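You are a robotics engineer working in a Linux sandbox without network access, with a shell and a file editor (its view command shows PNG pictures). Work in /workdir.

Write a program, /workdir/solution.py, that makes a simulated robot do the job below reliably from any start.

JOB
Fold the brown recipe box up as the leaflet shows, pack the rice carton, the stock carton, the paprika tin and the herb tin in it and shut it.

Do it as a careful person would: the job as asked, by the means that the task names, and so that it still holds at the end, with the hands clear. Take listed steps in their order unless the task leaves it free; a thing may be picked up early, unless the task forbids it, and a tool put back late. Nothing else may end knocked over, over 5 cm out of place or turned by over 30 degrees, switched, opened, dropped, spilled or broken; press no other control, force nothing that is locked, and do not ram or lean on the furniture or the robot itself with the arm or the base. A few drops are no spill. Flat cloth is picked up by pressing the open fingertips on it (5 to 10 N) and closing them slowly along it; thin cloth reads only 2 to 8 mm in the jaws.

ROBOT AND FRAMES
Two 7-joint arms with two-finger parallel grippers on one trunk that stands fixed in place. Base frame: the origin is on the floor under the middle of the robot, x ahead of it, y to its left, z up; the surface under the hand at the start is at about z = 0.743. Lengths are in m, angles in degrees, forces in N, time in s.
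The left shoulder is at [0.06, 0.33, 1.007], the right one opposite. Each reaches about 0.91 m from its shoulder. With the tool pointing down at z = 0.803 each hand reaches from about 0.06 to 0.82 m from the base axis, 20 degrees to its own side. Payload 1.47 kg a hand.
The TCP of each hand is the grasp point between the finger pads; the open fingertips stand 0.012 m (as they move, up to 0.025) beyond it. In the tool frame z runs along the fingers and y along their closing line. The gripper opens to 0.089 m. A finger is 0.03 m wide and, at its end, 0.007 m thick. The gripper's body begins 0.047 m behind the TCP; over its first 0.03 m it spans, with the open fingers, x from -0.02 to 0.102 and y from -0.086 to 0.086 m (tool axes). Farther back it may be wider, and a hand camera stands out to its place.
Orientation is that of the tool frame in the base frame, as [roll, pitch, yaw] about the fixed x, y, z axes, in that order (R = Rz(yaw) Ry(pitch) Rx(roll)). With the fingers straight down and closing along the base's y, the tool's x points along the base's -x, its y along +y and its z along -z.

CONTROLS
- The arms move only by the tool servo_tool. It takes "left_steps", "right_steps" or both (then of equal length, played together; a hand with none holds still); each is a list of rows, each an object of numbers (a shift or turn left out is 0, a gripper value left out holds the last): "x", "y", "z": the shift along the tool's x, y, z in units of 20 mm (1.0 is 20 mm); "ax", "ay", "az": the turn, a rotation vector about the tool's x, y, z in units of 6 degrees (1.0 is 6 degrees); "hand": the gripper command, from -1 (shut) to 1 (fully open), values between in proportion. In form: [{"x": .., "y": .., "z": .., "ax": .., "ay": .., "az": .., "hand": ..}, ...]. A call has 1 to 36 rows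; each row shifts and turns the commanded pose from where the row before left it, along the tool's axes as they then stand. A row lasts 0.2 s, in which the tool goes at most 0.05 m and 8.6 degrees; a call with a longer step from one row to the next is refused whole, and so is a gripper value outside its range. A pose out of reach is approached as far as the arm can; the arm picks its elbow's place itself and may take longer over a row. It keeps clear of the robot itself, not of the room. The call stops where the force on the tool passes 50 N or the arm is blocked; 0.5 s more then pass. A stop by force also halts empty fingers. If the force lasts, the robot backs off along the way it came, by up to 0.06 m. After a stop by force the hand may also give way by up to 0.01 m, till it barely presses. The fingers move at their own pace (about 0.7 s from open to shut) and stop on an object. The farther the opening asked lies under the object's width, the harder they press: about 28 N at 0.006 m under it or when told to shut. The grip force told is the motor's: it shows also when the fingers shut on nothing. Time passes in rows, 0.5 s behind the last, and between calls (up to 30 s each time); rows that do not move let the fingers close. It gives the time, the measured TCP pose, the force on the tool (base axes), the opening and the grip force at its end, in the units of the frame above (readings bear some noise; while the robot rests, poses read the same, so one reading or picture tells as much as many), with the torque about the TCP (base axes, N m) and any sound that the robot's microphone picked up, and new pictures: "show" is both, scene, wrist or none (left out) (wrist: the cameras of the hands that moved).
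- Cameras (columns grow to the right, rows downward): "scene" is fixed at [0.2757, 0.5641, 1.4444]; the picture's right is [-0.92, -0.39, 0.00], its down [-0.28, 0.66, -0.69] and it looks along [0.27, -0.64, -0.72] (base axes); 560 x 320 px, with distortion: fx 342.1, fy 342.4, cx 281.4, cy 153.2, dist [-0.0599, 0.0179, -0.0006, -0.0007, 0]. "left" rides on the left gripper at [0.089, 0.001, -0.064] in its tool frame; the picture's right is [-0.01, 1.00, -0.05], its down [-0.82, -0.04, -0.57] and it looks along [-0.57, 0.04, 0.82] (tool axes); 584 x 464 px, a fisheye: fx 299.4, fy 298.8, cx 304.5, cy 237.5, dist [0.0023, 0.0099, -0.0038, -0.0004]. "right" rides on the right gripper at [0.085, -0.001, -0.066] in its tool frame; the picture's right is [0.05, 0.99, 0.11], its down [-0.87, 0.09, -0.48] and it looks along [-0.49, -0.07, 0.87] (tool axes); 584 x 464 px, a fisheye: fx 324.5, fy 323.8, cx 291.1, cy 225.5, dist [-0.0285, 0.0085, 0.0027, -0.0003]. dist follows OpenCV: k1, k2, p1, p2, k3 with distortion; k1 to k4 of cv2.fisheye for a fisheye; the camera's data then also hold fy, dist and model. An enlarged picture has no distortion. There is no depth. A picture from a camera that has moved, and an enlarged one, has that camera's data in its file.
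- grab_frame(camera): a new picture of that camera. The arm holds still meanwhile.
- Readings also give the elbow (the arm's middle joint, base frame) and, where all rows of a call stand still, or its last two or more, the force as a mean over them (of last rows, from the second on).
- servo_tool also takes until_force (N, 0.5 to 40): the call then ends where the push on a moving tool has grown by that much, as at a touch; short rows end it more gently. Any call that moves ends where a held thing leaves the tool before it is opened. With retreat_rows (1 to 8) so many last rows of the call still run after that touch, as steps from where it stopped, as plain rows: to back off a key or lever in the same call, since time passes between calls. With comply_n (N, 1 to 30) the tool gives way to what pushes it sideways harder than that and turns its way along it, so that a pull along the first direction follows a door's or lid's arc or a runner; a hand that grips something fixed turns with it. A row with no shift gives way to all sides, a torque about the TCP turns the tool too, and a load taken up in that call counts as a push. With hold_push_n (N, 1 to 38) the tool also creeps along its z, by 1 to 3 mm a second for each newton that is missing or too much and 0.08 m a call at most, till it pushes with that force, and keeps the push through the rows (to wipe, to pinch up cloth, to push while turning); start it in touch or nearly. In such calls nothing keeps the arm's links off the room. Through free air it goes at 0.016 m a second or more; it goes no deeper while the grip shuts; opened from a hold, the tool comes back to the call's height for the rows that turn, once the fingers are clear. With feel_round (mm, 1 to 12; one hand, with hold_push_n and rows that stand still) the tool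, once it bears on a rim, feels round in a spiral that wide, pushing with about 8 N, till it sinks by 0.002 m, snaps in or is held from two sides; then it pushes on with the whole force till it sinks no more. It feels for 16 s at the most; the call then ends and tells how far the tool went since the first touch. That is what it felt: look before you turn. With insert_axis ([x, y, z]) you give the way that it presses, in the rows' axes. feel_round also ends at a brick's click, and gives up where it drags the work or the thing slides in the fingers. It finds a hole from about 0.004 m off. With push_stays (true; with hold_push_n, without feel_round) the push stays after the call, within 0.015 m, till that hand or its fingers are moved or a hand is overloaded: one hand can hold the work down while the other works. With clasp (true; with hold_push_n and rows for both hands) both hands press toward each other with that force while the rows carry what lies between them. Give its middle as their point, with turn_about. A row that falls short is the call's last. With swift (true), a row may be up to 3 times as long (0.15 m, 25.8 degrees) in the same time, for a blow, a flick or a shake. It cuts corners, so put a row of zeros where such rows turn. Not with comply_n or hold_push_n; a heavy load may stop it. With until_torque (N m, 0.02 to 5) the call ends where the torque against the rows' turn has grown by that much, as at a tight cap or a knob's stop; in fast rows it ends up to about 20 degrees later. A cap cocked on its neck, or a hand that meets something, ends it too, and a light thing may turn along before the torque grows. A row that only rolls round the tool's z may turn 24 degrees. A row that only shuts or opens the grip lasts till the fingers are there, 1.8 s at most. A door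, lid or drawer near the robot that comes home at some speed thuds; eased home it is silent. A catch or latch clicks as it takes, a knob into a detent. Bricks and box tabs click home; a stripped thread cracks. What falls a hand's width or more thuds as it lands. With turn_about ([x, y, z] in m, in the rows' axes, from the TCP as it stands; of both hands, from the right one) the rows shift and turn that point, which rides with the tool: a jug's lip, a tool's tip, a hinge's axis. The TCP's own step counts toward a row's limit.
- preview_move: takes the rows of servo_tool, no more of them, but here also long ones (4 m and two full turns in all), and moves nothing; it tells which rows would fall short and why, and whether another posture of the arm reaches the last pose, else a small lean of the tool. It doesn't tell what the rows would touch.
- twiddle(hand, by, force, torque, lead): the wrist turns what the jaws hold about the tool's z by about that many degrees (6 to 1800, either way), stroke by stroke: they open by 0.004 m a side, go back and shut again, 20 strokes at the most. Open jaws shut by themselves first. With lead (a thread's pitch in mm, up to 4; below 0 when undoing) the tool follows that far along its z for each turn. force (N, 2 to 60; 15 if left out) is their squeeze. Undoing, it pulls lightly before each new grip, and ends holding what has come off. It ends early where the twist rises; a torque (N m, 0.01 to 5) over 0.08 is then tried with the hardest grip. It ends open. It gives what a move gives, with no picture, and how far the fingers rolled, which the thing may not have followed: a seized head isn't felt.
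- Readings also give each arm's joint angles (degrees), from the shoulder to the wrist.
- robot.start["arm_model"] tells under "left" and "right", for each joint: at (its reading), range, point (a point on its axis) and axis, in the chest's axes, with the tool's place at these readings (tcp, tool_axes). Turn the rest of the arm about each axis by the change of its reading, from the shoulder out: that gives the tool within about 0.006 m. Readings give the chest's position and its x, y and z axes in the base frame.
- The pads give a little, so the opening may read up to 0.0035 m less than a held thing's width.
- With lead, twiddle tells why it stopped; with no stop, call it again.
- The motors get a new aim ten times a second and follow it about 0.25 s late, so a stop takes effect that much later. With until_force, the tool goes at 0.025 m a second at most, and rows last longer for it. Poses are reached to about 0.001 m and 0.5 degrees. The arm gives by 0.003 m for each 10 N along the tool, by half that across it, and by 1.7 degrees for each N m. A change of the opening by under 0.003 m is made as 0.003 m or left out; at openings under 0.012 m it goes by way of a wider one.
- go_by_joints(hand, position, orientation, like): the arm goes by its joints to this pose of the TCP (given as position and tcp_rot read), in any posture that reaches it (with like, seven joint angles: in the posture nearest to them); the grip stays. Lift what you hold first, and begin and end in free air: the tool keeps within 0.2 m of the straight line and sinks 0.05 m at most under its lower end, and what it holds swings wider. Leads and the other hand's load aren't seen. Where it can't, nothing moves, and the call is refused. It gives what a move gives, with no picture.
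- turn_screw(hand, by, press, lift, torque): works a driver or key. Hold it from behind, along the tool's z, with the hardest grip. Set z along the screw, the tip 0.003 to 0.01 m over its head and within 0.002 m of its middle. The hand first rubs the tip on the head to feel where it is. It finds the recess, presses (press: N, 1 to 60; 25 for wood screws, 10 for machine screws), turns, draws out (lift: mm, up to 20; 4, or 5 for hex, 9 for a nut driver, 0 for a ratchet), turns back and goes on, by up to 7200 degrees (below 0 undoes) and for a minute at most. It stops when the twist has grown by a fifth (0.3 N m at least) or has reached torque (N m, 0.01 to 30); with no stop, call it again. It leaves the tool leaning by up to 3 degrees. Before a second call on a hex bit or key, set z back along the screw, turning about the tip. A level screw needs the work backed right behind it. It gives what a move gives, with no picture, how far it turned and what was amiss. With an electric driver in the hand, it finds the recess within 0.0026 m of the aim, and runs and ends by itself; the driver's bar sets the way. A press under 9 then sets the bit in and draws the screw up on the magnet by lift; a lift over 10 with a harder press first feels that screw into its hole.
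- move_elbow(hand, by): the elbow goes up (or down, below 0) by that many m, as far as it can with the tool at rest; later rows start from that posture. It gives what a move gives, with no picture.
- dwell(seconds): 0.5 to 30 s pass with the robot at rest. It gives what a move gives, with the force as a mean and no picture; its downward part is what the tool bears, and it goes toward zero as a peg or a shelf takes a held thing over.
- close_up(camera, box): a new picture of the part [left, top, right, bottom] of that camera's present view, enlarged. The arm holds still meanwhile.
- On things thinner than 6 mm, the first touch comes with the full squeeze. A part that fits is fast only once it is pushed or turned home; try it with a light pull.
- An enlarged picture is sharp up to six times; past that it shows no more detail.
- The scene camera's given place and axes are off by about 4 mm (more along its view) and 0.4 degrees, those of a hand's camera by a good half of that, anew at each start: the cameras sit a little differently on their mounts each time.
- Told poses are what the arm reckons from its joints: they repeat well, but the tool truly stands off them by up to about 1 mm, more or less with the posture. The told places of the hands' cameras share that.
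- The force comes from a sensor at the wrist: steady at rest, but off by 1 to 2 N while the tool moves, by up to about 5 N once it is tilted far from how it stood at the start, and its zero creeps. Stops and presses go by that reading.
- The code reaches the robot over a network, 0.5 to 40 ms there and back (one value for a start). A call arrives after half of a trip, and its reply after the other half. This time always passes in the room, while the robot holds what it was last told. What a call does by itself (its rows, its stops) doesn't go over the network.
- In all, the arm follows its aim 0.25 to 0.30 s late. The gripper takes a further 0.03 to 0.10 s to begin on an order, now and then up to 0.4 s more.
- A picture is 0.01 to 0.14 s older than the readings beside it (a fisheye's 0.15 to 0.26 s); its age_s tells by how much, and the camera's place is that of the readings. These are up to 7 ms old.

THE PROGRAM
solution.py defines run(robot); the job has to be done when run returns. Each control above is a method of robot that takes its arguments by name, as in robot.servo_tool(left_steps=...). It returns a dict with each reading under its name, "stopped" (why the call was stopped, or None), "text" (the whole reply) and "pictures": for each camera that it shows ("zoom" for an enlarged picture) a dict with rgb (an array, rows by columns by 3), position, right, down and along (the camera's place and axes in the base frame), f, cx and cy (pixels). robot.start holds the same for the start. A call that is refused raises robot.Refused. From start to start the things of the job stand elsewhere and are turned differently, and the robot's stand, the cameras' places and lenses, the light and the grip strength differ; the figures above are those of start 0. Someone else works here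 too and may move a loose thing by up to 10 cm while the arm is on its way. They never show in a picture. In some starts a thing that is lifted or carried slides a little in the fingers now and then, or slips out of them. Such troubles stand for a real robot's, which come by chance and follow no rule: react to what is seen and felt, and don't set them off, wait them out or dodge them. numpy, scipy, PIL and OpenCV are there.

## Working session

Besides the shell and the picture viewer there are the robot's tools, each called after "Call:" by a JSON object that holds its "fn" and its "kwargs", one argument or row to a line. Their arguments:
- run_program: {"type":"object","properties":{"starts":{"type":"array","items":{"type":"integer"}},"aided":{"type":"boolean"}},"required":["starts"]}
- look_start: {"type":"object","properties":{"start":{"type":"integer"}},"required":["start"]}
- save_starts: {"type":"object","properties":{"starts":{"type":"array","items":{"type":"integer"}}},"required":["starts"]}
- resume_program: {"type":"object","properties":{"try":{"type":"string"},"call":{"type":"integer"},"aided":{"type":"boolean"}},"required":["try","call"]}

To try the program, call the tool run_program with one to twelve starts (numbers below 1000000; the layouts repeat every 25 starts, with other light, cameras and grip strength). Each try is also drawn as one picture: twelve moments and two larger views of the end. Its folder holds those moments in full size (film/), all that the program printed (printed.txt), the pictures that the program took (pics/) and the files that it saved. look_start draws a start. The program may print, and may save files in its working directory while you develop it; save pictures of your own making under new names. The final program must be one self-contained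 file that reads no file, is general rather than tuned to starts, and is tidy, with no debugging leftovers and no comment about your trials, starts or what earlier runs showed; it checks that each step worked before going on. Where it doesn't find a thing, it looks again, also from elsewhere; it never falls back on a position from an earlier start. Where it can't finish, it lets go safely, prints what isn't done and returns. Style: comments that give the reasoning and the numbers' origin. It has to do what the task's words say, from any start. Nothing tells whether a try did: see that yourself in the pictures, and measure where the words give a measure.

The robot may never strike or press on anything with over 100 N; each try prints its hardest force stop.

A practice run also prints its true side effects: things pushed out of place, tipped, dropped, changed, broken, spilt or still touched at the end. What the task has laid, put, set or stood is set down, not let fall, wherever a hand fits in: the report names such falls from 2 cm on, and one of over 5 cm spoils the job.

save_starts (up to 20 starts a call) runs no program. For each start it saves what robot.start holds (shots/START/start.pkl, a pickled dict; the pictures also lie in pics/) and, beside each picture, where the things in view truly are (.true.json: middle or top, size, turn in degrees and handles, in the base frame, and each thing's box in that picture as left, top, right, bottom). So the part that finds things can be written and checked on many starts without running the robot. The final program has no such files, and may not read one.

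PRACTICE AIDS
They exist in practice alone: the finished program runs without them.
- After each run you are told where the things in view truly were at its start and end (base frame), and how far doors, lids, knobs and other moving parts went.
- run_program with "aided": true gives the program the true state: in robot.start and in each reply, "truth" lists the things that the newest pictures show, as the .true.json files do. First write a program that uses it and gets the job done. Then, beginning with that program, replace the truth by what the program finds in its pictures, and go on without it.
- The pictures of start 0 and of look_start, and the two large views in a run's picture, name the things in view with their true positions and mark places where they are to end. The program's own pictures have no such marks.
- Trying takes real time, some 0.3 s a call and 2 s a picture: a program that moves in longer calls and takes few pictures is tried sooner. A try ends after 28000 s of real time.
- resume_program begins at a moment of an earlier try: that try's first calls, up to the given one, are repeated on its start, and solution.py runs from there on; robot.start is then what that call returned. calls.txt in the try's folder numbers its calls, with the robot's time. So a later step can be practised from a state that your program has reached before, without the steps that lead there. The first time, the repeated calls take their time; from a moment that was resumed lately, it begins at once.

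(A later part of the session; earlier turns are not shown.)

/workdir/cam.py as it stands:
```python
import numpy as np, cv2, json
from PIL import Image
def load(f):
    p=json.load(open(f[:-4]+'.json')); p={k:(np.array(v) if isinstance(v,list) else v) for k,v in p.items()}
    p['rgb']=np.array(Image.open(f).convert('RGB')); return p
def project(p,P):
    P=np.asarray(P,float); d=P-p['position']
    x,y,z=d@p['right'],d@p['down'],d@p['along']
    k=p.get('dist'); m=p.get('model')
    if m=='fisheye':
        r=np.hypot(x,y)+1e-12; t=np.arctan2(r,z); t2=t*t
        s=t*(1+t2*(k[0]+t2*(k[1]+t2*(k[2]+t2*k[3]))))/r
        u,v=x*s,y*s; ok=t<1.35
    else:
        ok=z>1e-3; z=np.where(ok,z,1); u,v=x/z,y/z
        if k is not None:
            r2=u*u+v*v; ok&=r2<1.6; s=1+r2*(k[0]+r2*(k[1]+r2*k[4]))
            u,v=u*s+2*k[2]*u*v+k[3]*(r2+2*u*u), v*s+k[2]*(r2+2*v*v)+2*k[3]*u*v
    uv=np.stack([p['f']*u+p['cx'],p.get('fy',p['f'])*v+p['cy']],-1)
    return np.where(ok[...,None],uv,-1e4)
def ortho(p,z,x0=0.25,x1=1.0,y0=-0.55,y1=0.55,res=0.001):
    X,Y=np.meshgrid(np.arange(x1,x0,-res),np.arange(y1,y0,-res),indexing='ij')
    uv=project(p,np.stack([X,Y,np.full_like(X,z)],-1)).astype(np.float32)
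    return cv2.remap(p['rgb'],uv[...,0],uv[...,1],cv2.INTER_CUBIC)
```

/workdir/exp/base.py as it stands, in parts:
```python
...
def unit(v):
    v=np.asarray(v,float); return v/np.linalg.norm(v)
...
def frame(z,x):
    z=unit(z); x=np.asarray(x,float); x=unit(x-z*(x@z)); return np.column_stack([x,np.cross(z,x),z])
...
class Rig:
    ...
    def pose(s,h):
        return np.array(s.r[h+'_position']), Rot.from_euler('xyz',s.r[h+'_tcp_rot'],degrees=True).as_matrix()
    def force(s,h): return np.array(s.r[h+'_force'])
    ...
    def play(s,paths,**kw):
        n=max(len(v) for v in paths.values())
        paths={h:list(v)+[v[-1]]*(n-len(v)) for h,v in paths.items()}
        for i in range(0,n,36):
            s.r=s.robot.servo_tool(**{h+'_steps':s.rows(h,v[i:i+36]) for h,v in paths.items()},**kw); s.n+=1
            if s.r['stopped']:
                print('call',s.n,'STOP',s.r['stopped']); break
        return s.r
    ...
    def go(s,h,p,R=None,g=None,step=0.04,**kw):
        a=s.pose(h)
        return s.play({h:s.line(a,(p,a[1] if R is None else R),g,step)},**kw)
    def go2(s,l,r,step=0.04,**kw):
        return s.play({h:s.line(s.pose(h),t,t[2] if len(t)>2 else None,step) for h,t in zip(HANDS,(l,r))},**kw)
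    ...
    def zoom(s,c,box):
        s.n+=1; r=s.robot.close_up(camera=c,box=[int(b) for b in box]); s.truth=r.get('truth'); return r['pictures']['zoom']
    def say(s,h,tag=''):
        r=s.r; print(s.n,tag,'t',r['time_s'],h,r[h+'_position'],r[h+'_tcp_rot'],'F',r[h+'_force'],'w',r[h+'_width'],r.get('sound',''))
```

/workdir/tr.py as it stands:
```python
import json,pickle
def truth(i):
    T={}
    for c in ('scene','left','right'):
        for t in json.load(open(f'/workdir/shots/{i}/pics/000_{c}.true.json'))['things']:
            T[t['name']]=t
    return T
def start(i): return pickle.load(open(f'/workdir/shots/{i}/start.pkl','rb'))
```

Call:
{"fn": "run_program", "kwargs": {
  "starts": [24]
}}

```text
start 24: the program ran to its end; ended at 29 s after 20 calls; force stops 0; side effects: none; picture: runs/005_start24/film.png
truly, at the start (base frame, m): brown recipe box middle [0.54, -0.01, 0.74], turned -92.0 degrees; rice carton middle [0.478, 0.331, 0.754], turned -102.0 degrees; brown recipe box inside top [0.544, -0.01, 0.742], turned -92.0 degrees; stock carton middle [0.523, -0.268, 0.751], turned -84.0 degrees; paprika tin middle [0.677, 0.293, 0.753], turned -62.0 degrees; herb tin middle [0.773, -0.233, 0.753], turned -84.0 degrees; brown recipe box right front ear middle [0.437, -0.138, 0.74], turned to -0.0 degrees (shut 90.0, open 0.0); brown recipe box right outer wall middle [0.536, -0.146, 0.74], turned to 0.0 degrees (shut 90.0, open 0.0); brown recipe box right wall top middle [0.534, -0.181, 0.74], turned to 0.0 degrees (shut 90.0, open 0.0); brown recipe box front wall middle [0.44, -0.006, 0.74], turned to 0.0 degrees (shut 90.0, open 0.0); brown recipe box right inner wall middle [0.533, -0.215, 0.74], turned to 0.0 degrees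 (shut 90.0, open 0.0); brown recipe box right back ear middle [0.634, -0.144, 0.74], turned to 0.0 degrees (shut 90.0, open 0.0); brown recipe box left front ear middle [0.445, 0.125, 0.74], turned to -0.0 degrees (shut 90.0, open 0.0); brown recipe box back wall middle [0.64, -0.013, 0.74], turned to -0.0 degrees (shut 90.0, open 0.0); brown recipe box left inner wall middle [0.546, 0.196, 0.74], turned to 0.0 degrees (shut 90.0, open 0.0); brown recipe box left wall top middle [0.545, 0.161, 0.74], turned to 0.0 degrees (shut 90.0, open 0.0)
truly, at the end (base frame, m): brown recipe box middle [0.54, -0.01, 0.74], turned -92.0 degrees; rice carton middle [0.478, 0.331, 0.754], turned -102.0 degrees; brown recipe box inside top [0.544, -0.01, 0.742], turned -92.0 degrees; stock carton middle [0.523, -0.268, 0.751], turned -84.0 degrees; paprika tin middle [0.677, 0.293, 0.753], turned -62.0 degrees; herb tin middle [0.773, -0.233, 0.753], turned -84.0 degrees; brown recipe box front wall middle [0.44, -0.006, 0.74], turned to 0.0 degrees (shut 90.0, open 0.0); brown recipe box right outer wall middle [0.536, -0.146, 0.74], turned to 0.0 degrees (shut 90.0, open 0.0); brown recipe box right front ear middle [0.437, -0.138, 0.74], turned to -0.0 degrees (shut 90.0, open 0.0); brown recipe box left outer wall middle [0.544, 0.126, 0.74], turned to 0.0 degrees (shut 90.0, open 0.0); brown recipe box left front ear middle [0.445, 0.125, 0.74], turned to -0.0 degrees (shut 90.0, open 0.0); brown recipe box right wall top middle [0.534, -0.181, 0.74], turned to 0.0 degrees (shut 90.0, open 0.0); brown recipe box back wall middle [0.64, -0.013, 0.74], turned to -0.0 degrees (shut 90.0, open 0.0); brown recipe box left wall top middle [0.545, 0.161, 0.74], turned to 0.0 degrees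 (shut 90.0, open 0.0); brown recipe box right back ear middle [0.634, -0.144, 0.74], turned to 0.0 degrees (shut 90.0, open 0.0); brown recipe box right inner wall middle [0.533, -0.215, 0.74], turned to 0.0 degrees (shut 90.0, open 0.0)
truly, parts that move: brown recipe box right front ear turns from 90 (shut) to 0 (open) degrees: -0 at the start, -0 to -0 on the way, -0 at the end; brown recipe box right outer wall turns from 90 (shut) to 0 (open) degrees: 0 at the start, 0 to 0 on the way, 0 at the end; brown recipe box right wall top turns from 90 (shut) to 0 (open) degrees: 0 at the start, 0 to 0 on the way, 0 at the end; brown recipe box front wall turns from 90 (shut) to 0 (open) degrees: 0 at the start, 0 to 0 on the way, 0 at the end; brown recipe box right inner wall turns from 90 (shut) to 0 (open) degrees: 0 at the start, 0 to 0 on the way, 0 at the end; brown recipe box right back ear turns from 90 (shut) to 0 (open) degrees: 0 at the start, 0 to 0 on the way, 0 at the end; brown recipe box left front ear turns from 90 (shut) to 0 (open) degrees: -0 at the start, -0 to -0 on the way, -0 at the end; brown recipe box back wall turns from 90 (shut) to 0 (open) degrees: -0 at the start, -0 to -0 on the way, -0 at the end
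19] [-179.9, -13.4, -179.9] F [0.5, -0.5, -0.7] w 0.0888 
.0, 0.0, -180.0]
right_force: [-0.1, -0.1, -0.1]
right_torque: [0.02, -0.01, 0.0]
right_width: 0.0888
right_grasp_force: 0.1
right_joint angles: [33.2, -19.6, -32.0, 128.1, -11.0, 69.1, -173.4]
right_elbow: [0.028, -0.384, 1.2981]
left joints allow a turn about the tool's z of: [10.0, -340.0]
chest position: [-0.0001, -0.0001, 1.0069]
chest axes: [[1.0, 0.0, 0.0], [0.0, 1.0, 0.0], [0.0, 0.0, 1.0]]
5  t 4.5 left [0.6477, 0.0942, 0.9618] [-179.9, -13.5, -179.9] F [-0.3, -0.1, 0.1] w 0.0888 
both down left hand would fall short: row 18, 19, 20, 21, 22, 23, 24, 25 (row 18: the arm would meet the other arm; short by 0.009 m and 0.0 degrees; no clear posture reaches the last pose from here; it does with the tool turned by [-30.0, 0.0, 0.0] degrees about the base axes) ['stopped', 'text', 'left hand would fall short', 'pictures']
time_s: 11.3
left_position: [0.5029, 0.0398, 0.8972]
left_tcp_rot: [-179.5, -0.3, -179.0]
left_force: [-0.6, 17.9, 0.3]
left_torque: [-0.74, 0.06, 0.09]
left_width: 0.0
left_grasp_force: 18.9
left_joint angles: [64.2, 18.1, -34.2, 109.3, 12.9, 56.2, -154.9]
left_elbow: [0.1439, 0.224, 1.272]
left hand out of reach, approached as far as the arm can: row 10 (row 10: the arm would meet the other arm; short by 0.019 m and 0.0 degrees)
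right_position: [0.5032, -0.0623, 0.8973]
right_tcp_rot: [179.3, -0.2, 178.7]
right_force: [0.4, -17.8, -0.3]
right_torque: [0.68, -0.07, -0.14]
right_width: 0.0
right_grasp_force: 19.3
right_joint angles: [46.4, 13.7, -16.6, 112.4, 5.6, 54.4, -151.7]
right_elbow: [0.1518, -0.2551, 1.2799]
left joints allow a turn about the tool's z of: [20.0, -160.0]
chest position: [-0.0001, -0.0001, 1.0069]
chest axes: [[1.0, 0.0, 0.0], [0.0, 1.0, 0.0], [0.0, 0.0, 1.0]]
11  t 16.6 left [0.5002, 0.1999, 0.8993] [-160.1, -0.1, 179.9] F [-0.1, -0.2, 0.1] w 0.0 
11  t 16.6 right [0.4996, -0.0494, 0.9004] [159.9, -0.1, -179.8] F [0.1, 0.0, -0.5] w 0.0 
tilt 20 every row is in reach ['stopped', 'text', 'every row is in reach', 'pictures']
12  t 21.0 left [0.5022, 0.0141, 0.8982] [-159.7, -0.3, -179.7] F [0.3, 7.2, -0.6] w 0.0 
15  t 24.1 left [0.5, 0.1995, 0.8998] [-140.1, 0.0, 179.9] F [0.1, 0.1, -0.2] w 0.0 
15  t 24.1 right [0.5001, -0.0493, 0.9007] [140.2, 0.1, -180.0] F [-0.3, -0.1, -0.6] w 0.0 
tilt 40 every row is in reach ['stopped', 'text', 'every row is in reach', 'pictures']
16  t 28.5 left [0.5009, 0.0102, 0.9002] [-140.2, 0.0, -180.0] F [0.3, 0.0, -0.2] w 0.0
```

```bash
cd /workdir && ls runs/005_start24/pics/*.png; cat > o1.py <<'E'
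from cam import *; from tr import *
T=truth(24); c=np.array([0.540,-0.010]); a=np.radians(-91.8)
ex=np.array([np.cos(a),np.sin(a),0]); ey=np.array([-np.sin(a),np.cos(a),0])
res=0.0003
U,V=np.meshgrid(np.arange(-0.26,0.03,res),np.arange(0.34,-0.15,-res))
P=np.array([*c,0.7415])+U[...,None]*ex+V[...,None]*ey
ims=[]
for f in ('runs/005_start24/pics/004_zoom.png','runs/004_start24/pics/007_zoom.png'):
    p=load(f); uv=project(p,P).astype(np.float32); im=cv2.remap(p['rgb'],uv[...,0],uv[...,1],cv2.INTER_CUBIC)
    if len(ims)==0:
        p=load('runs/005_start24/pics/003_left.png'); uv=project(p,P).astype(np.float32); im2=cv2.remap(p['rgb'],uv[...,0],uv[...,1],cv2.INTER_CUBIC)
        im=np.where(im.sum(-1,keepdims=True)==0,im2,im)
    im=np.ascontiguousarray(im)
    for u in range(-260,30,20):
        j=int((u/1000+0.26)/res); im[::6,j]=(0,0,255); cv2.putText(im,str(u),(j,12),0,0.4,(255,255,0))
    for v in range(-140,340,20):
        i=int((0.34-v/1000)/res); im[i,::6]=(0,0,255); cv2.putText(im,str(v),(0,i),0,0.4,(255,255,0))
    ims.append(im)
Image.fromarray(np.hstack(ims)).save('v/a.png')
E
python3 o1.py
```

```text
runs/005_start24/pics/000_left.png
runs/005_start24/pics/000_right.png
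runs/005_start24/pics/000_scene.png
runs/005_start24/pics/003_left.png
runs/005_start24/pics/004_zoom.png
runs/005_start24/pics/006_zoom.png
runs/005_start24/pics/018_scene.png
runs/005_start24/pics/024_scene.png
```

View /workdir/v/a.png

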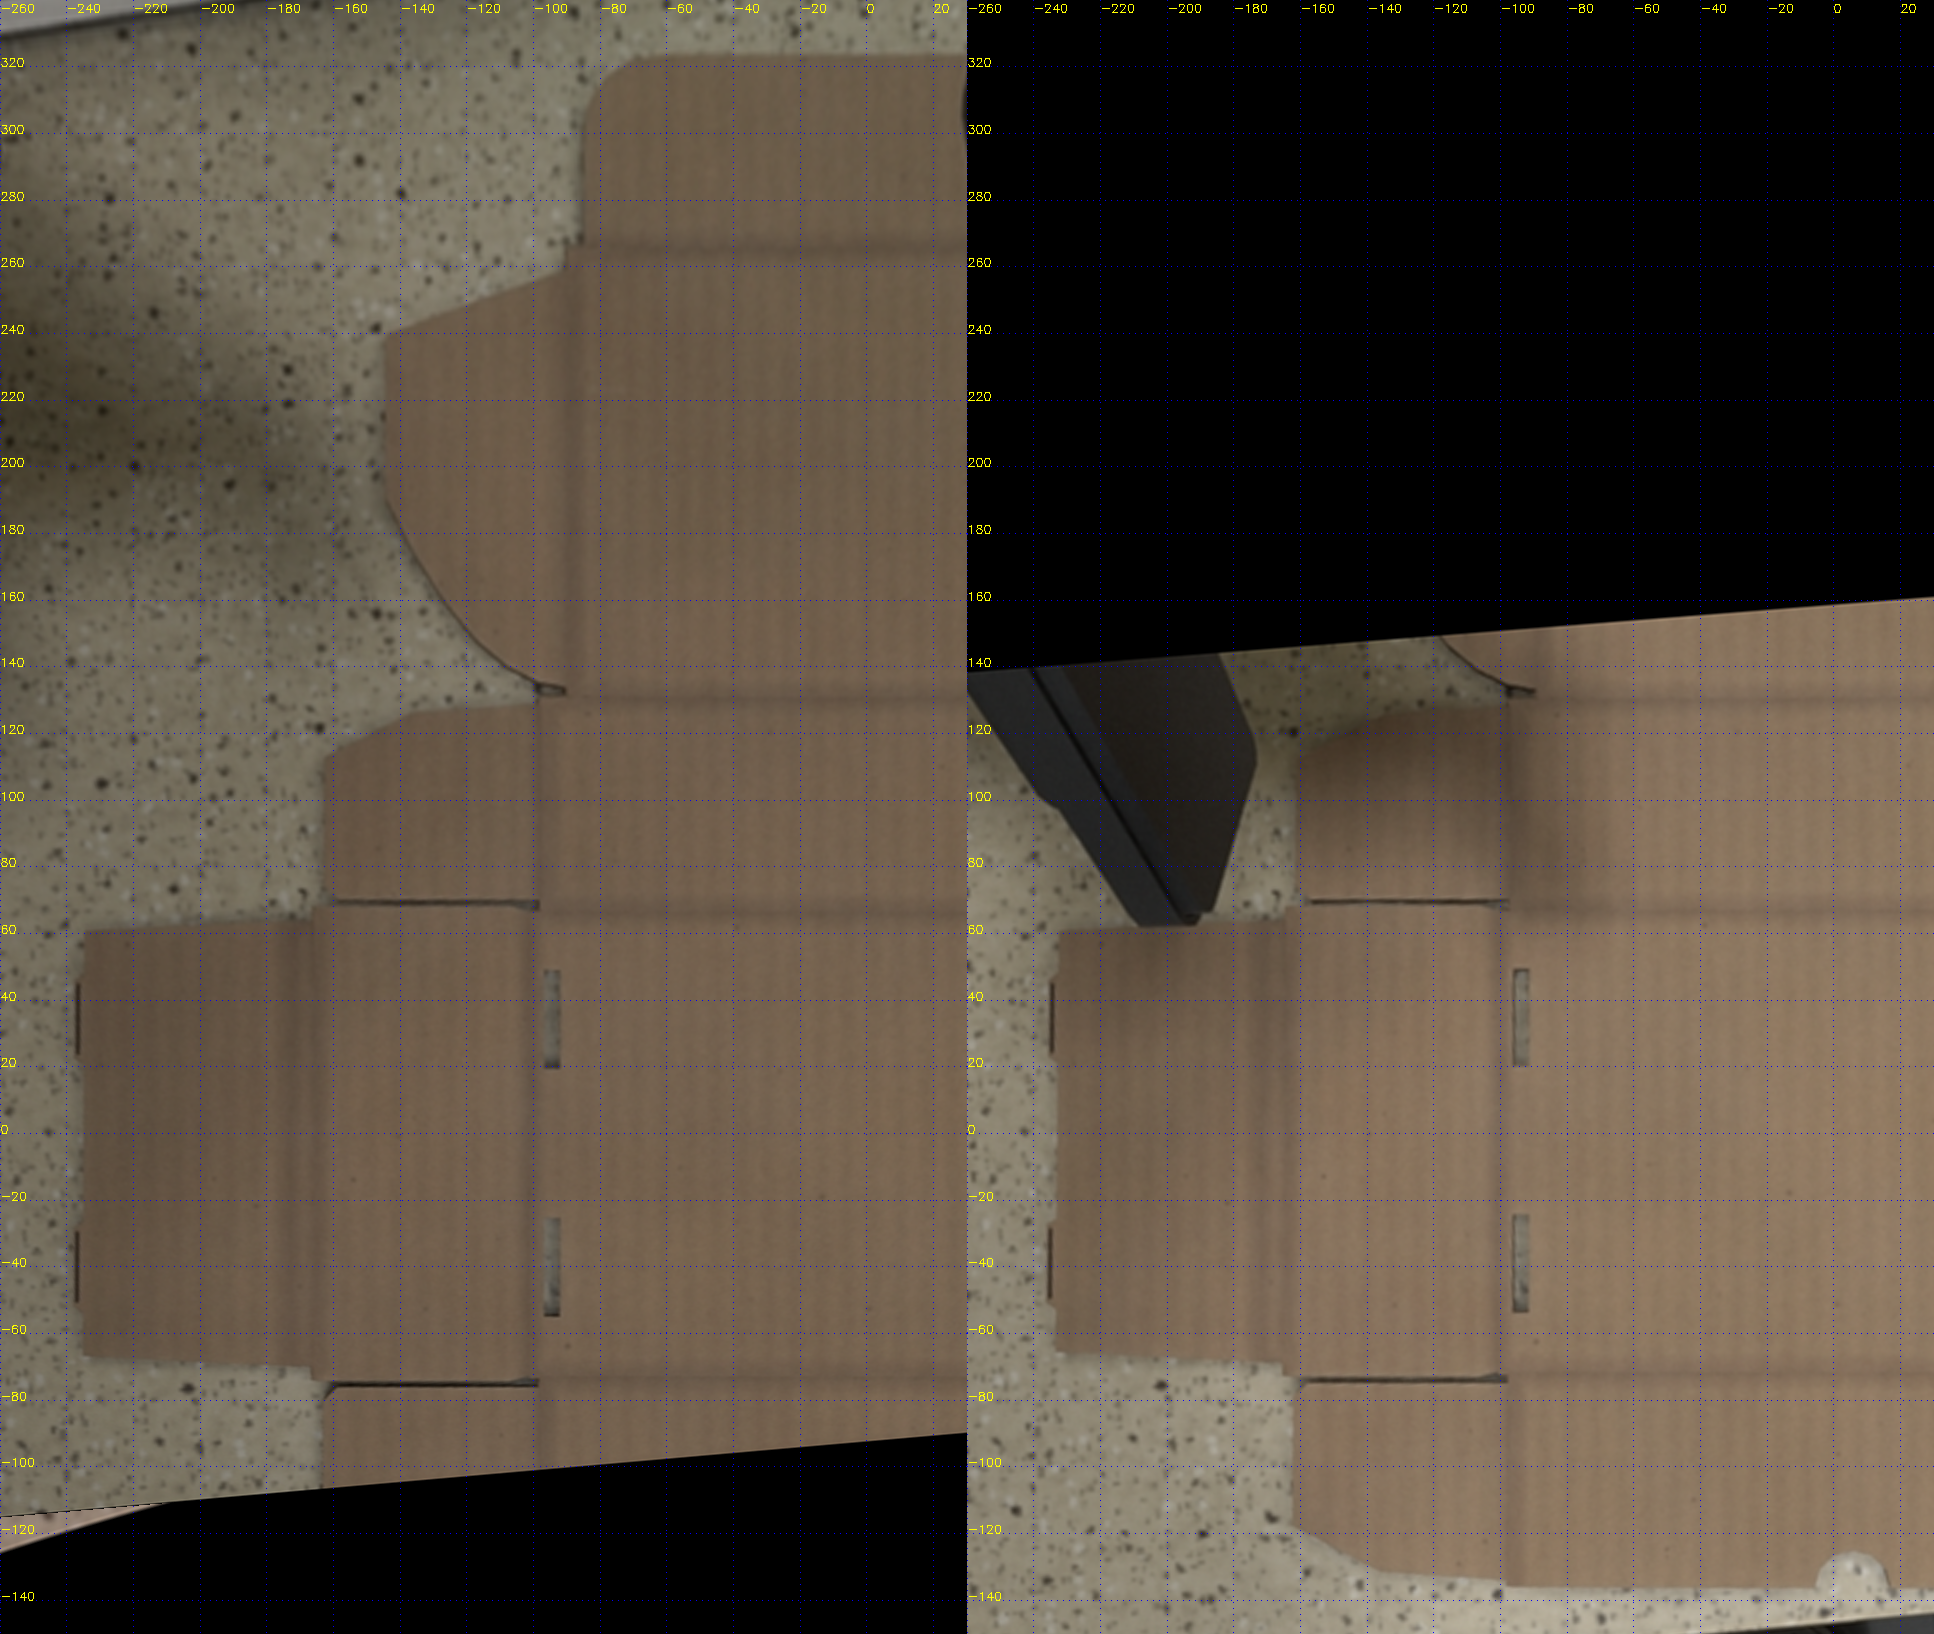

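```bash
cd /workdir && cat >> exp/base.py <<'E'
def project(p,P):
    P=np.asarray(P,float); d=P-p['position']
    x,y,z=d@p['right'],d@p['down'],d@p['along']
    k=p.get('dist'); m=p.get('model')
    if m=='fisheye':
        r=np.hypot(x,y)+1e-12; t=np.arctan2(r,z); t2=t*t
        s=t*(1+t2*(k[0]+t2*(k[1]+t2*(k[2]+t2*k[3]))))/r
        u,v=x*s,y*s
    else:
        u,v=x/z,y/z
    return np.stack([p['f']*u+p['cx'],p.get('fy',p['f'])*v+p['cy']],-1)
def look(g,P,size=0.2,tag=''):
    c=g.scene; uv=project(c,P); r=size*c['f']/((np.asarray(P)-c['position'])@c['along'])
    b=[max(0,uv[0]-r*1.7),max(0,uv[1]-r),min(560,uv[0]+r*1.7),min(320,uv[1]+r)]
    g.zoom('scene',b)
    if g.truth:
        sh=lambda n:''.join(w[0] for w in n.split()[3:]) if n!='brown recipe box lid' else 'lid'
        print(g.n,tag,' '.join('%s=%.0f'%(sh(t['name']),t['now']) for t in g.truth if 'now' in t and abs(t['now'])>0.5),[(t['centre'],t['yaw'],t['tilt']) for t in g.truth if t['name']=='brown recipe box'])
E
cat > exp/e3.py <<'E'
def run(robot):
    g=Rig(robot); g.scene=c=robot.start['pictures']['scene']
    print(c['position'],c['along'])
    g.go('right',[0.45,-0.3,1.0])
    P=c['position']+0.62*c['along']; print(P)
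    for x,z,w in ((c['right'],c['down'],0),(c['along'],c['down'],0),(c['along'],c['down'],0.089)):
        R=frame(z,x); 
        g.go('left',P+0.06*c['down'],R,w); g.say('left'); look(g,P,0.12); look(g,P+0.05*c['down'],0.05)
        print(list(g.pose('left')[0]),g.pose('left')[1].tolist())
E
cat exp/base.py exp/e3.py > solution.py; python3 -c "
from tr import *
for i in range(25): c=start(i)['pictures']['scene']; print(i,c['position'],c['along'],c['f'],c['rgb'].shape)"
```

```text
0 [0.2757 0.5641 1.4444] [ 0.2723 -0.6393 -0.7191] 342.1 (320, 560, 3)
1 [0.4876 0.802  1.3723] [ 0.0426 -0.769  -0.6378] 418.1 (320, 560, 3)
2 [0.4255 0.6608 1.3735] [ 0.1428 -0.8061 -0.5743] 347.4 (320, 560, 3)
3 [0.2538 0.6853 1.3548] [ 0.3152 -0.7215 -0.6165] 311.4 (320, 560, 3)
4 [0.0343 1.0775 1.6011] [ 0.3656 -0.7058 -0.6068] 393.8 (320, 560, 3)
5 [-0.1977  0.7575  2.2366] [ 0.4048 -0.4414 -0.8008] 409.8 (320, 560, 3)
6 [-0.0296  1.1995  1.8056] [ 0.414  -0.7125 -0.5666] 422.2 (320, 560, 3)
7 [0.1272 0.4092 1.6556] [ 0.3524 -0.4011 -0.8455] 292.1 (320, 560, 3)
8 [0.2811 0.9732 1.6443] [ 0.2659 -0.7158 -0.6457] 397.8 (320, 560, 3)
9 [0.2213 0.7955 1.5905] [ 0.311  -0.7331 -0.6049] 405.8 (320, 560, 3)
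10 [ 0.4925 -0.4568  1.6467] [ 0.1101  0.4986 -0.8598] 359.0 (320, 560, 3)
11 [0.4479 0.665  1.5406] [ 0.225  -0.6333 -0.7405] 355.9 (320, 560, 3)
12 [0.3975 0.5904 1.5239] [ 0.3035 -0.5547 -0.7747] 305.2 (320, 560, 3)
13 [ 0.2009 -0.8267  1.7233] [ 0.2669  0.6796 -0.6833] 397.8 (320, 560, 3)
14 [0.258  0.9054 1.7435] [ 0.24   -0.6563 -0.7153] 422.2 (320, 560, 3)
15 [0.3209 0.5577 1.5363] [ 0.2515 -0.6202 -0.743 ] 331.1 (320, 560, 3)
16 [0.0989 0.7509 1.4118] [ 0.3932 -0.6327 -0.6671] 332.0 (320, 560, 3)
17 [ 0.2727 -0.7251  1.3659] [ 0.2985  0.7443 -0.5974] 405.6 (320, 560, 3)
18 [0.3032 0.7863 1.3639] [ 0.2813 -0.7653 -0.579 ] 340.8 (320, 560, 3)
19 [ 0.3107 -0.7402  1.4466] [ 0.2541  0.7023 -0.665 ] 382.5 (320, 560, 3)
20 [0.3455 0.6817 1.478 ] [ 0.2708 -0.6598 -0.7009] 304.8 (320, 560, 3)
21 [ 0.4424 -0.7438  1.3988] [ 0.1402  0.7934 -0.5924] 350.6 (320, 560, 3)
22 [0.0182 0.6893 1.3632] [ 0.5337 -0.6172 -0.5782] 378.7 (320, 560, 3)
23 [0.3068 0.627  1.4985] [ 0.2517 -0.6472 -0.7196] 290.6 (320, 560, 3)
24 [0.3273 0.802  1.3661] [ 0.2679 -0.7826 -0.5619] 345.1 (320, 560, 3)
```

```bash
cd /workdir && cat > exp/e3.py <<'E'
def run(robot):
    g=Rig(robot); g.scene=c=robot.start['pictures']['scene']
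    g.go('left',[0.35,0.35,1.0]);g.go('left',[0.25,0.55,0.95])
    P=np.array([0.5,0.1,0.98]); d=unit(P-c['position']); z=unit(np.cross(d,[-1,0,0])); print(z)
    out=[]
    for x,w in (([-1,0,0],0),(-d,0),(-d,0.089),(-d,0.04)):
        R=frame(z,x); 
        g.go('right',P+0.09*z,R,w); g.say('right'); look(g,P,0.15); look(g,P+0.06*z,0.07)
        out.append(g.pose('right'))
    pickle.dump(out,open('poses.pkl','wb'))
E
cat exp/base.py exp/e3.py > solution.py
```

```text
(no output)
```

Call:
{"fn": "run_program", "kwargs": {
  "starts": [1]
}}

```text
start 1: the program ran to its end; ended at 10 s after 14 calls; force stops 0; side effects: none; picture: runs/006_start1/film.png
truly, at the start (base frame, m): brown recipe box middle [0.49, 0.045, 0.736], turned -77.0 degrees; rice carton middle [0.471, -0.263, 0.751], turned -81.0 degrees; brown recipe box inside top [0.495, 0.046, 0.738], turned -77.0 degrees; stock carton middle [0.515, 0.347, 0.747], turned -89.0 degrees; paprika tin middle [0.616, -0.232, 0.749], turned -88.0 degrees; herb tin middle [0.69, 0.31, 0.749], turned -93.0 degrees; brown recipe box right front ear middle [0.42, -0.111, 0.736], turned to -0.0 degrees (shut 90.0, open 0.0); brown recipe box right outer wall middle [0.521, -0.092, 0.736], turned to 0.0 degrees (shut 90.0, open 0.0); brown recipe box right wall top middle [0.529, -0.126, 0.736], turned to 0.0 degrees (shut 90.0, open 0.0); brown recipe box right inner wall middle [0.537, -0.16, 0.736], turned to 0.0 degrees (shut 90.0, open 0.0); brown recipe box left outer wall middle [0.46, 0.182, 0.736], turned to 0.0 degrees (shut 90.0, open 0.0); brown recipe box left wall top middle [0.452, 0.217, 0.736], turned to 0.0 degrees (shut 90.0, open 0.0); brown recipe box left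 inner wall middle [0.444, 0.251, 0.736], turned to 0.0 degrees (shut 90.0, open 0.0); brown recipe box front wall middle [0.389, 0.023, 0.736], turned to 0.0 degrees (shut 90.0, open 0.0); brown recipe box left front ear middle [0.359, 0.157, 0.736], turned to -0.0 degrees (shut 90.0, open 0.0); brown recipe box left back ear middle [0.561, 0.202, 0.736], turned to 0.0 degrees (shut 90.0, open 0.0)
truly, at the end (base frame, m): brown recipe box middle [0.49, 0.045, 0.736], turned -77.0 degrees; rice carton middle [0.471, -0.263, 0.751], turned -81.0 degrees; brown recipe box inside top [0.495, 0.046, 0.738], turned -77.0 degrees; stock carton middle [0.515, 0.347, 0.747], turned -89.0 degrees; paprika tin middle [0.616, -0.232, 0.749], turned -88.0 degrees; herb tin middle [0.69, 0.31, 0.749], turned -93.0 degrees; brown recipe box left outer wall middle [0.46, 0.182, 0.736], turned to 0.0 degrees (shut 90.0, open 0.0); brown recipe box left back ear middle [0.561, 0.202, 0.736], turned to 0.0 degrees (shut 90.0, open 0.0); brown recipe box left wall top middle [0.452, 0.217, 0.736], turned to 0.0 degrees (shut 90.0, open 0.0); brown recipe box back wall middle [0.593, 0.068, 0.736], turned to -0.0 degrees (shut 90.0, open 0.0); brown recipe box left inner wall middle [0.444, 0.251, 0.736], turned to 0.0 degrees (shut 90.0, open 0.0); brown recipe box left front ear middle [0.359, 0.157, 0.736], turned to -0.0 degrees (shut 90.0, open 0.0); brown recipe box front wall middle [0.389, 0.023, 0.736], turned to 0.0 degrees (shut 90.0, open 0.0); brown recipe box left lid wing middle [0.668, 0.209, 0.736], turned to 0.0 degrees (shut 90.0, open 0.0); brown recipe box lid middle [0.693, 0.091, 0.736], turned to 0.0 degrees (shut 90.0, open 0.0); brown recipe box right outer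 wall middle [0.521, -0.092, 0.736], turned to 0.0 degrees (shut 90.0, open 0.0)
truly, parts that move: brown recipe box right front ear turns from 90 (shut) to 0 (open) degrees: -0 at the start, -0 to -0 on the way, -0 at the end; brown recipe box right outer wall turns from 90 (shut) to 0 (open) degrees: 0 at the start, 0 to 0 on the way, 0 at the end; brown recipe box right wall top turns from 90 (shut) to 0 (open) degrees: 0 at the start, 0 to 0 on the way, 0 at the end; brown recipe box right inner wall turns from 90 (shut) to 0 (open) degrees: 0 at the start, 0 to 0 on the way, 0 at the end; brown recipe box left outer wall turns from 90 (shut) to 0 (open) degrees: 0 at the start, 0 to 0 on the way, 0 at the end; brown recipe box left wall top turns from 90 (shut) to 0 (open) degrees: 0 at the start, 0 to 0 on the way, 0 at the end; brown recipe box left inner wall turns from 90 (shut) to 0 (open) degrees: 0 at the start, 0 to 0 on the way, 0 at the end; brown recipe box front wall turns from 90 (shut) to 0 (open) degrees: 0 at the start, 0 to 0 on the way, 0 at the end
[ 0.      0.4878 -0.8729]
3  t 5.5 right [0.4991, 0.144, 0.9013] [150.9, 0.0, 179.9] F [-0.2, 0.4, -0.4] w 0.0 
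6  t 8.5 right [0.5012, 0.1435, 0.9008] [179.6, -29.2, 91.2] F [-0.2, 0.5, -0.4] w 0.0 
9  t 9.2 right [0.5001, 0.144, 0.9021] [179.6, -29.2, 90.8] F [0.2, 0.1, -0.5] w 0.0886 
12  t 10.0 right [0.4996, 0.1441, 0.9013] [179.6, -29.3, 91.2] F [-0.2, 0.6, -0.2] w 0.0399
```

```bash
cd /workdir && ls runs/006_start1 runs/006_start1/pics | tr '\n' ' '; cat > o2.py <<'E'
from cam import *; import pickle,glob
po=pickle.load(open('runs/006_start1/poses.pkl','rb')); fs=sorted(glob.glob('runs/006_start1/pics/*zoom.png'))
def view(f,pose,ax,a0,a1,z0,z1,res,grid):
    p=load(f); A,Z=np.meshgrid(np.arange(a0,a1,res),np.arange(z0,z1,res))
    P=pose[0]+A[...,None]*pose[1][:,ax]+Z[...,None]*pose[1][:,2]
    uv=project(p,P).astype(np.float32); im=cv2.remap(p['rgb'],uv[...,0],uv[...,1],cv2.INTER_CUBIC)
    im=(255*(im/255.)**0.6).astype(np.uint8)
    for u in range(int(a0*1000),int(a1*1000),grid):
        j=int((u/1000-a0)/res); im[::6,j]=(0,0,255); cv2.putText(im,str(u),(j,12),0,0.35,(255,255,0))
    for v in range(int(z0*1000),int(z1*1000),grid):
        i=int((v/1000-z0)/res); im[i,::6]=(0,0,255); cv2.putText(im,str(v),(0,i),0,0.35,(255,255,0))
    return im
top=[view(fs[2*i],po[i],ax,-0.12,0.14,-0.24,0.04,0.0004,20) for i,ax in ((0,0),(1,1),(2,1))]
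bot=[view(fs[2*i+1],po[i],ax,-0.06,0.07,-0.08,0.04,0.0002,10) for i,ax in ((0,0),(1,1),(3,1))]
w=min(t.shape[1] for t in top+bot)
Image.fromarray(np.vstack([np.hstack([t[:,:w] for t in top]),np.hstack([t[:,:w] for t in bot])])).save('v/a.png')
E
python3 o2.py
```

```text
runs/006_start1: calls.txt film film.png pics poses.pkl printed.txt solution.py  runs/006_start1/pics: 000_left.json 000_left.png 000_right.json 000_right.png 000_scene.json 000_scene.png 005_zoom.json 005_zoom.png 006_zoom.json 006_zoom.png 008_zoom.json 008_zoom.png 009_zoom.json 009_zoom.png 011_zoom.json 011_zoom.png 012_zoom.json 012_zoom.png 014_zoom.json 014_zoom.png 015_zoom.json 015_zoom.png 
```

View /workdir/v/a.png

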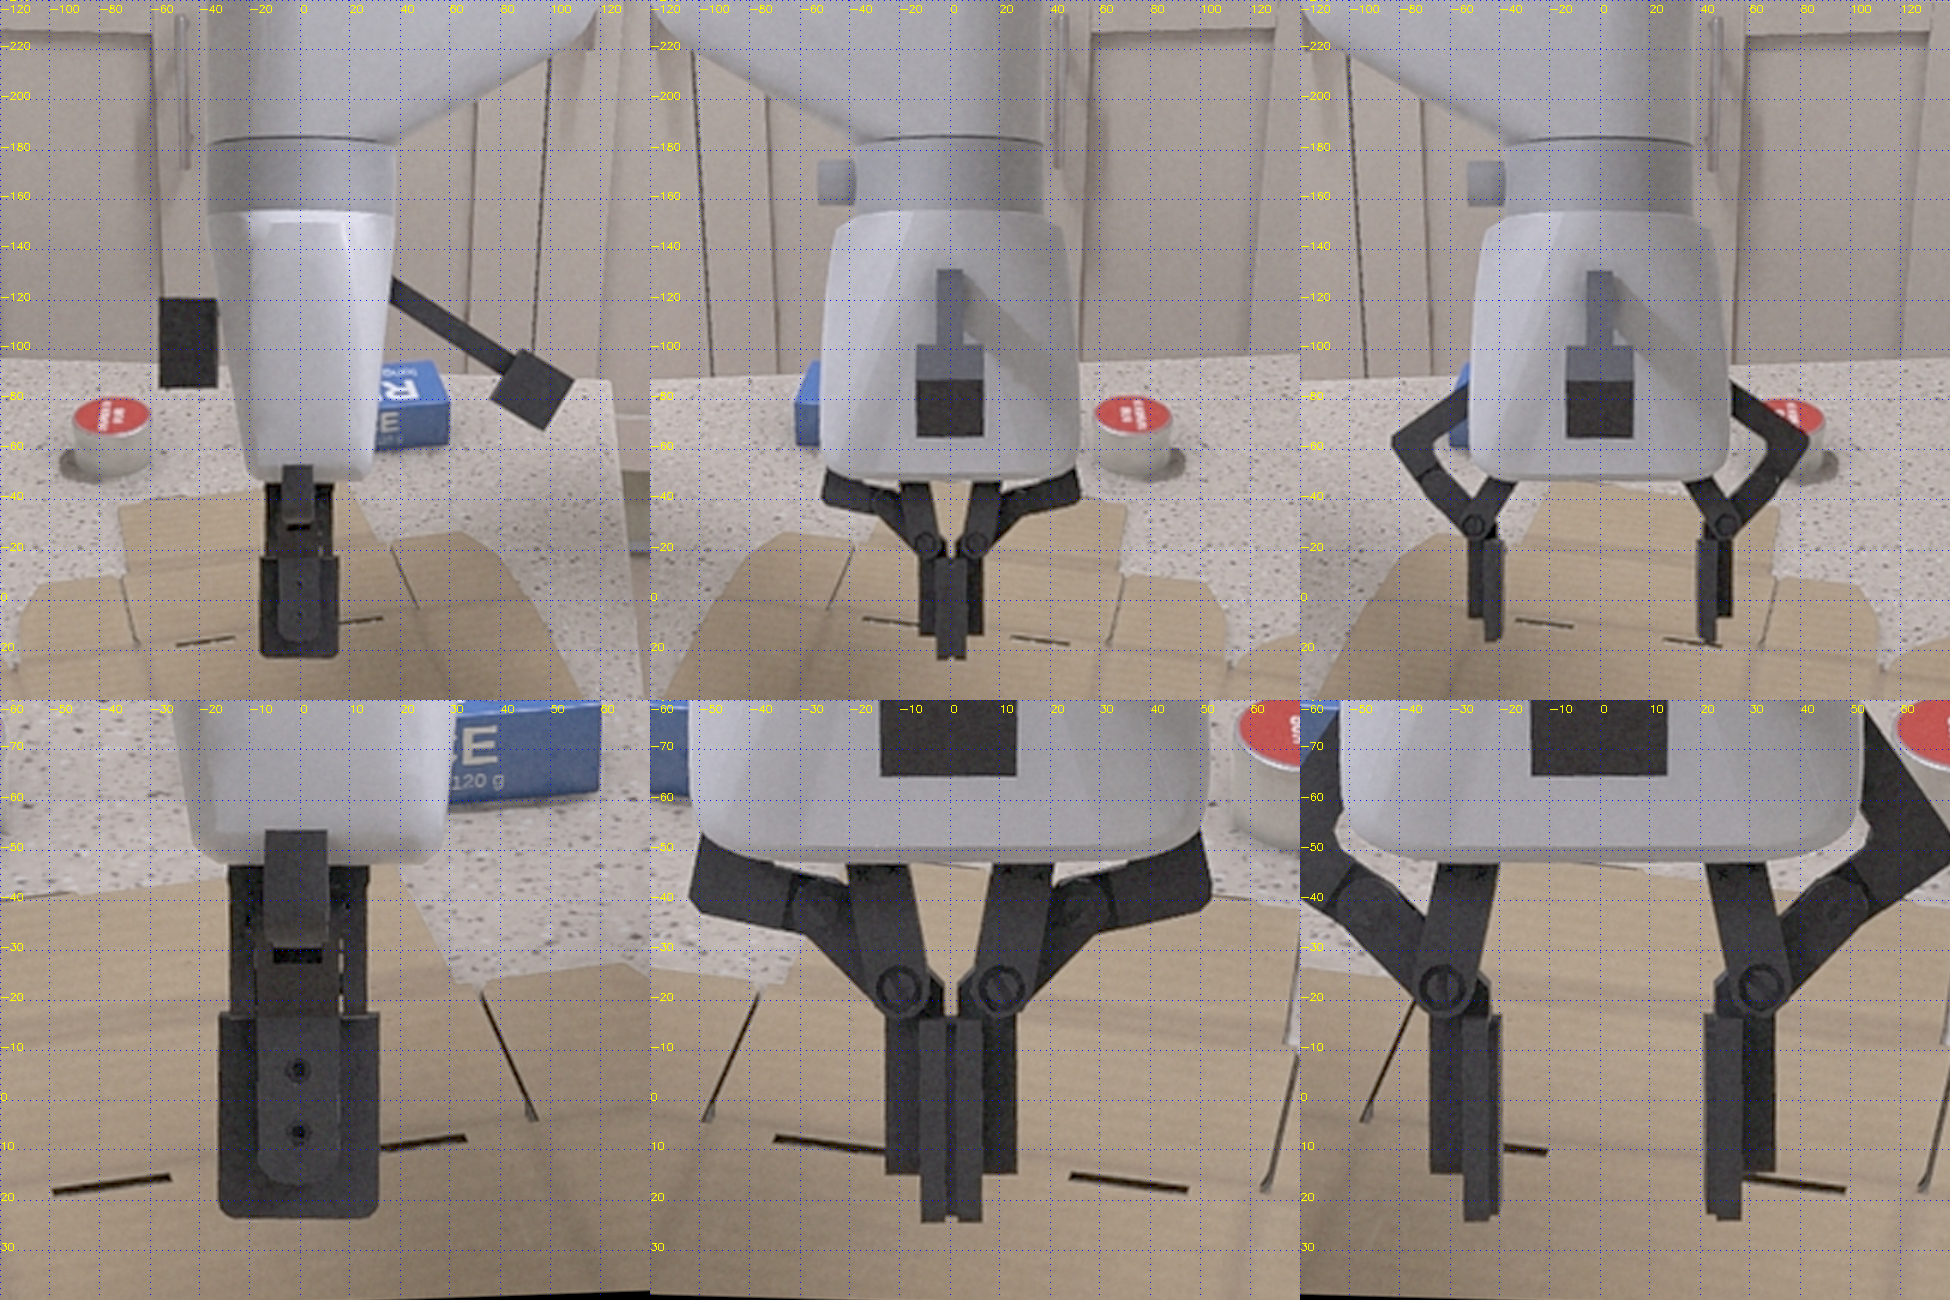

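```bash
cd /workdir && cat >> exp/base.py <<'E'
TIP=0.0245
class Box:
    def __init__(s,truth,H,yaw=None):
        b=[t for t in truth if t['name']=='brown recipe box'][0]
        a=np.radians(b['yaw'] if yaw is None else yaw); s.L,s.W=b['size'][:2]; s.H=H
        s.R=np.array([[np.cos(a),-np.sin(a),0],[np.sin(a),np.cos(a),0],[0,0,1]]); s.c=np.array([*b['centre'][:2],b['centre'][2]-0.0015])
    def P(s,u,v,w): return s.c+s.R@np.array([u,v,w])
    def pose(s,uvw,z,x,pt=(0,0,TIP),g=None):
        R=s.R@frame(z,x); return s.P(*uvw)-R@np.array(pt),R,g
    def loc(s,pose,pt=(0,0,TIP)): return s.R.T@(pose[0]+pose[1]@np.array(pt)-s.c)
def sd(a): return np.sin(np.radians(a))
def cd(a): return np.cos(np.radians(a))
def rep(g,B,h,tag='',pt=(0,0,TIP)):
    extra=[l for l in g.r['text'].split('\n') if not l.startswith(('time','left_','right_','chest','left joints','right joints'))]
    print(g.n,tag,h,(B.loc(g.pose(h),pt)*1000).round(1),'F',(B.R.T@g.force(h)).round(1),*extra)
E
cat > exp/e4.py <<'E'
def run(robot):
    g=Rig(robot); g.scene=robot.start['pictures']['scene']; B=Box(robot.start['truth'],0.063)
    L,W,H=B.L,B.W,B.H
    # right holds, left lifts the front wall
    hz=[-sd(25),0,-cd(25)]
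    g.go2(B.pose((-0.08,-W/2-H-0.02,0.15),[0,0,-1],[0,-1,0],g=0),B.pose((0.07,0.02,0.15),hz,[0,-1,0],g=0))
    g.go('left',*B.pose((-0.15,-W/2-H-0.02,0.15),[0,0,-1],[1,1,0]))
    g.go('left',*B.pose((-0.05,-W/2-H-0.02,0.15),[0,0,-1],[-1,0,0])); rep(g,B,'left')
    g.go2(B.pose((-0.05,-W/2-H-0.011,0.008),[0,0,-1],[-1,0,0]),B.pose((0.07,0.02,0.012),hz,[0,-1,0]))
    g.go('right',*B.pose((0.07,0.02,0.0),hz,[0,-1,0]),step=0.001,until_force=6); rep(g,B,'right','hold')
    g.go('left',*B.pose((-0.05,-W/2-H-0.011,-0.005),[0,0,-1],[-1,0,0]),step=0.001,until_force=2); rep(g,B,'left','table'); rep(g,B,'right')
    w0=B.loc(g.pose('left'))[2]+0.0007
    pt=(0,-0.0065,TIP) if (B.R@frame([0,0,-1],[-1,0,0]))[:,1]@B.R[:,1]<0 else (0,0.0065,TIP)
    ps=lambda v,w:B.pose((-0.05,v,w),[0,0,-1],[-1,0,0],pt)
    g.go('left',*ps(-W/2-H-0.004,w0)); rep(g,B,'left','up',pt)
    g.go('left',*ps(-W/2-H+0.005,w0),step=0.0005,until_force=2); rep(g,B,'left','edge',pt)
    r=-W/2-B.loc(g.pose('left'),pt)[1]-0.001
    g.play({'left':[ps(-W/2-(r-a*0.00005)*cd(a),w0+(r-a*0.00005)*sd(a)) for a in range(0,31,3)]}); rep(g,B,'left','30',pt); look(g,B.P(0,-0.08,0.03),0.1)
    a0=30
    for a1 in (45,70,90,110):
        g.play({'left':[ps(-W/2-0.05*cd(a),0.0015+0.05*sd(a)) for a in np.linspace(a0,a1,8)]}); rep(g,B,'left',a1,pt); look(g,B.P(0,-0.08,0.03),0.1)
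        a0=max(15,a1-60)
        g.play({'left':[ps(-W/2-0.05*cd(a),0.0015+0.05*sd(a)) for a in np.linspace(a1,a0,8)]}); rep(g,B,'left','back',pt); look(g,B.P(0,-0.08,0.03),0.1)
    g.go('left',*ps(-W/2-0.08,0.03)); look(g,B.P(0,-0.08,0.03),0.1)
    for i in range(2):
        g.r=robot.dwell(seconds=15); g.n+=1; look(g,B.P(0,-0.08,0.03),0.1)
    rep(g,B,'right')
E
cat exp/base.py exp/e4.py > solution.py
```

```text
(no output)
```

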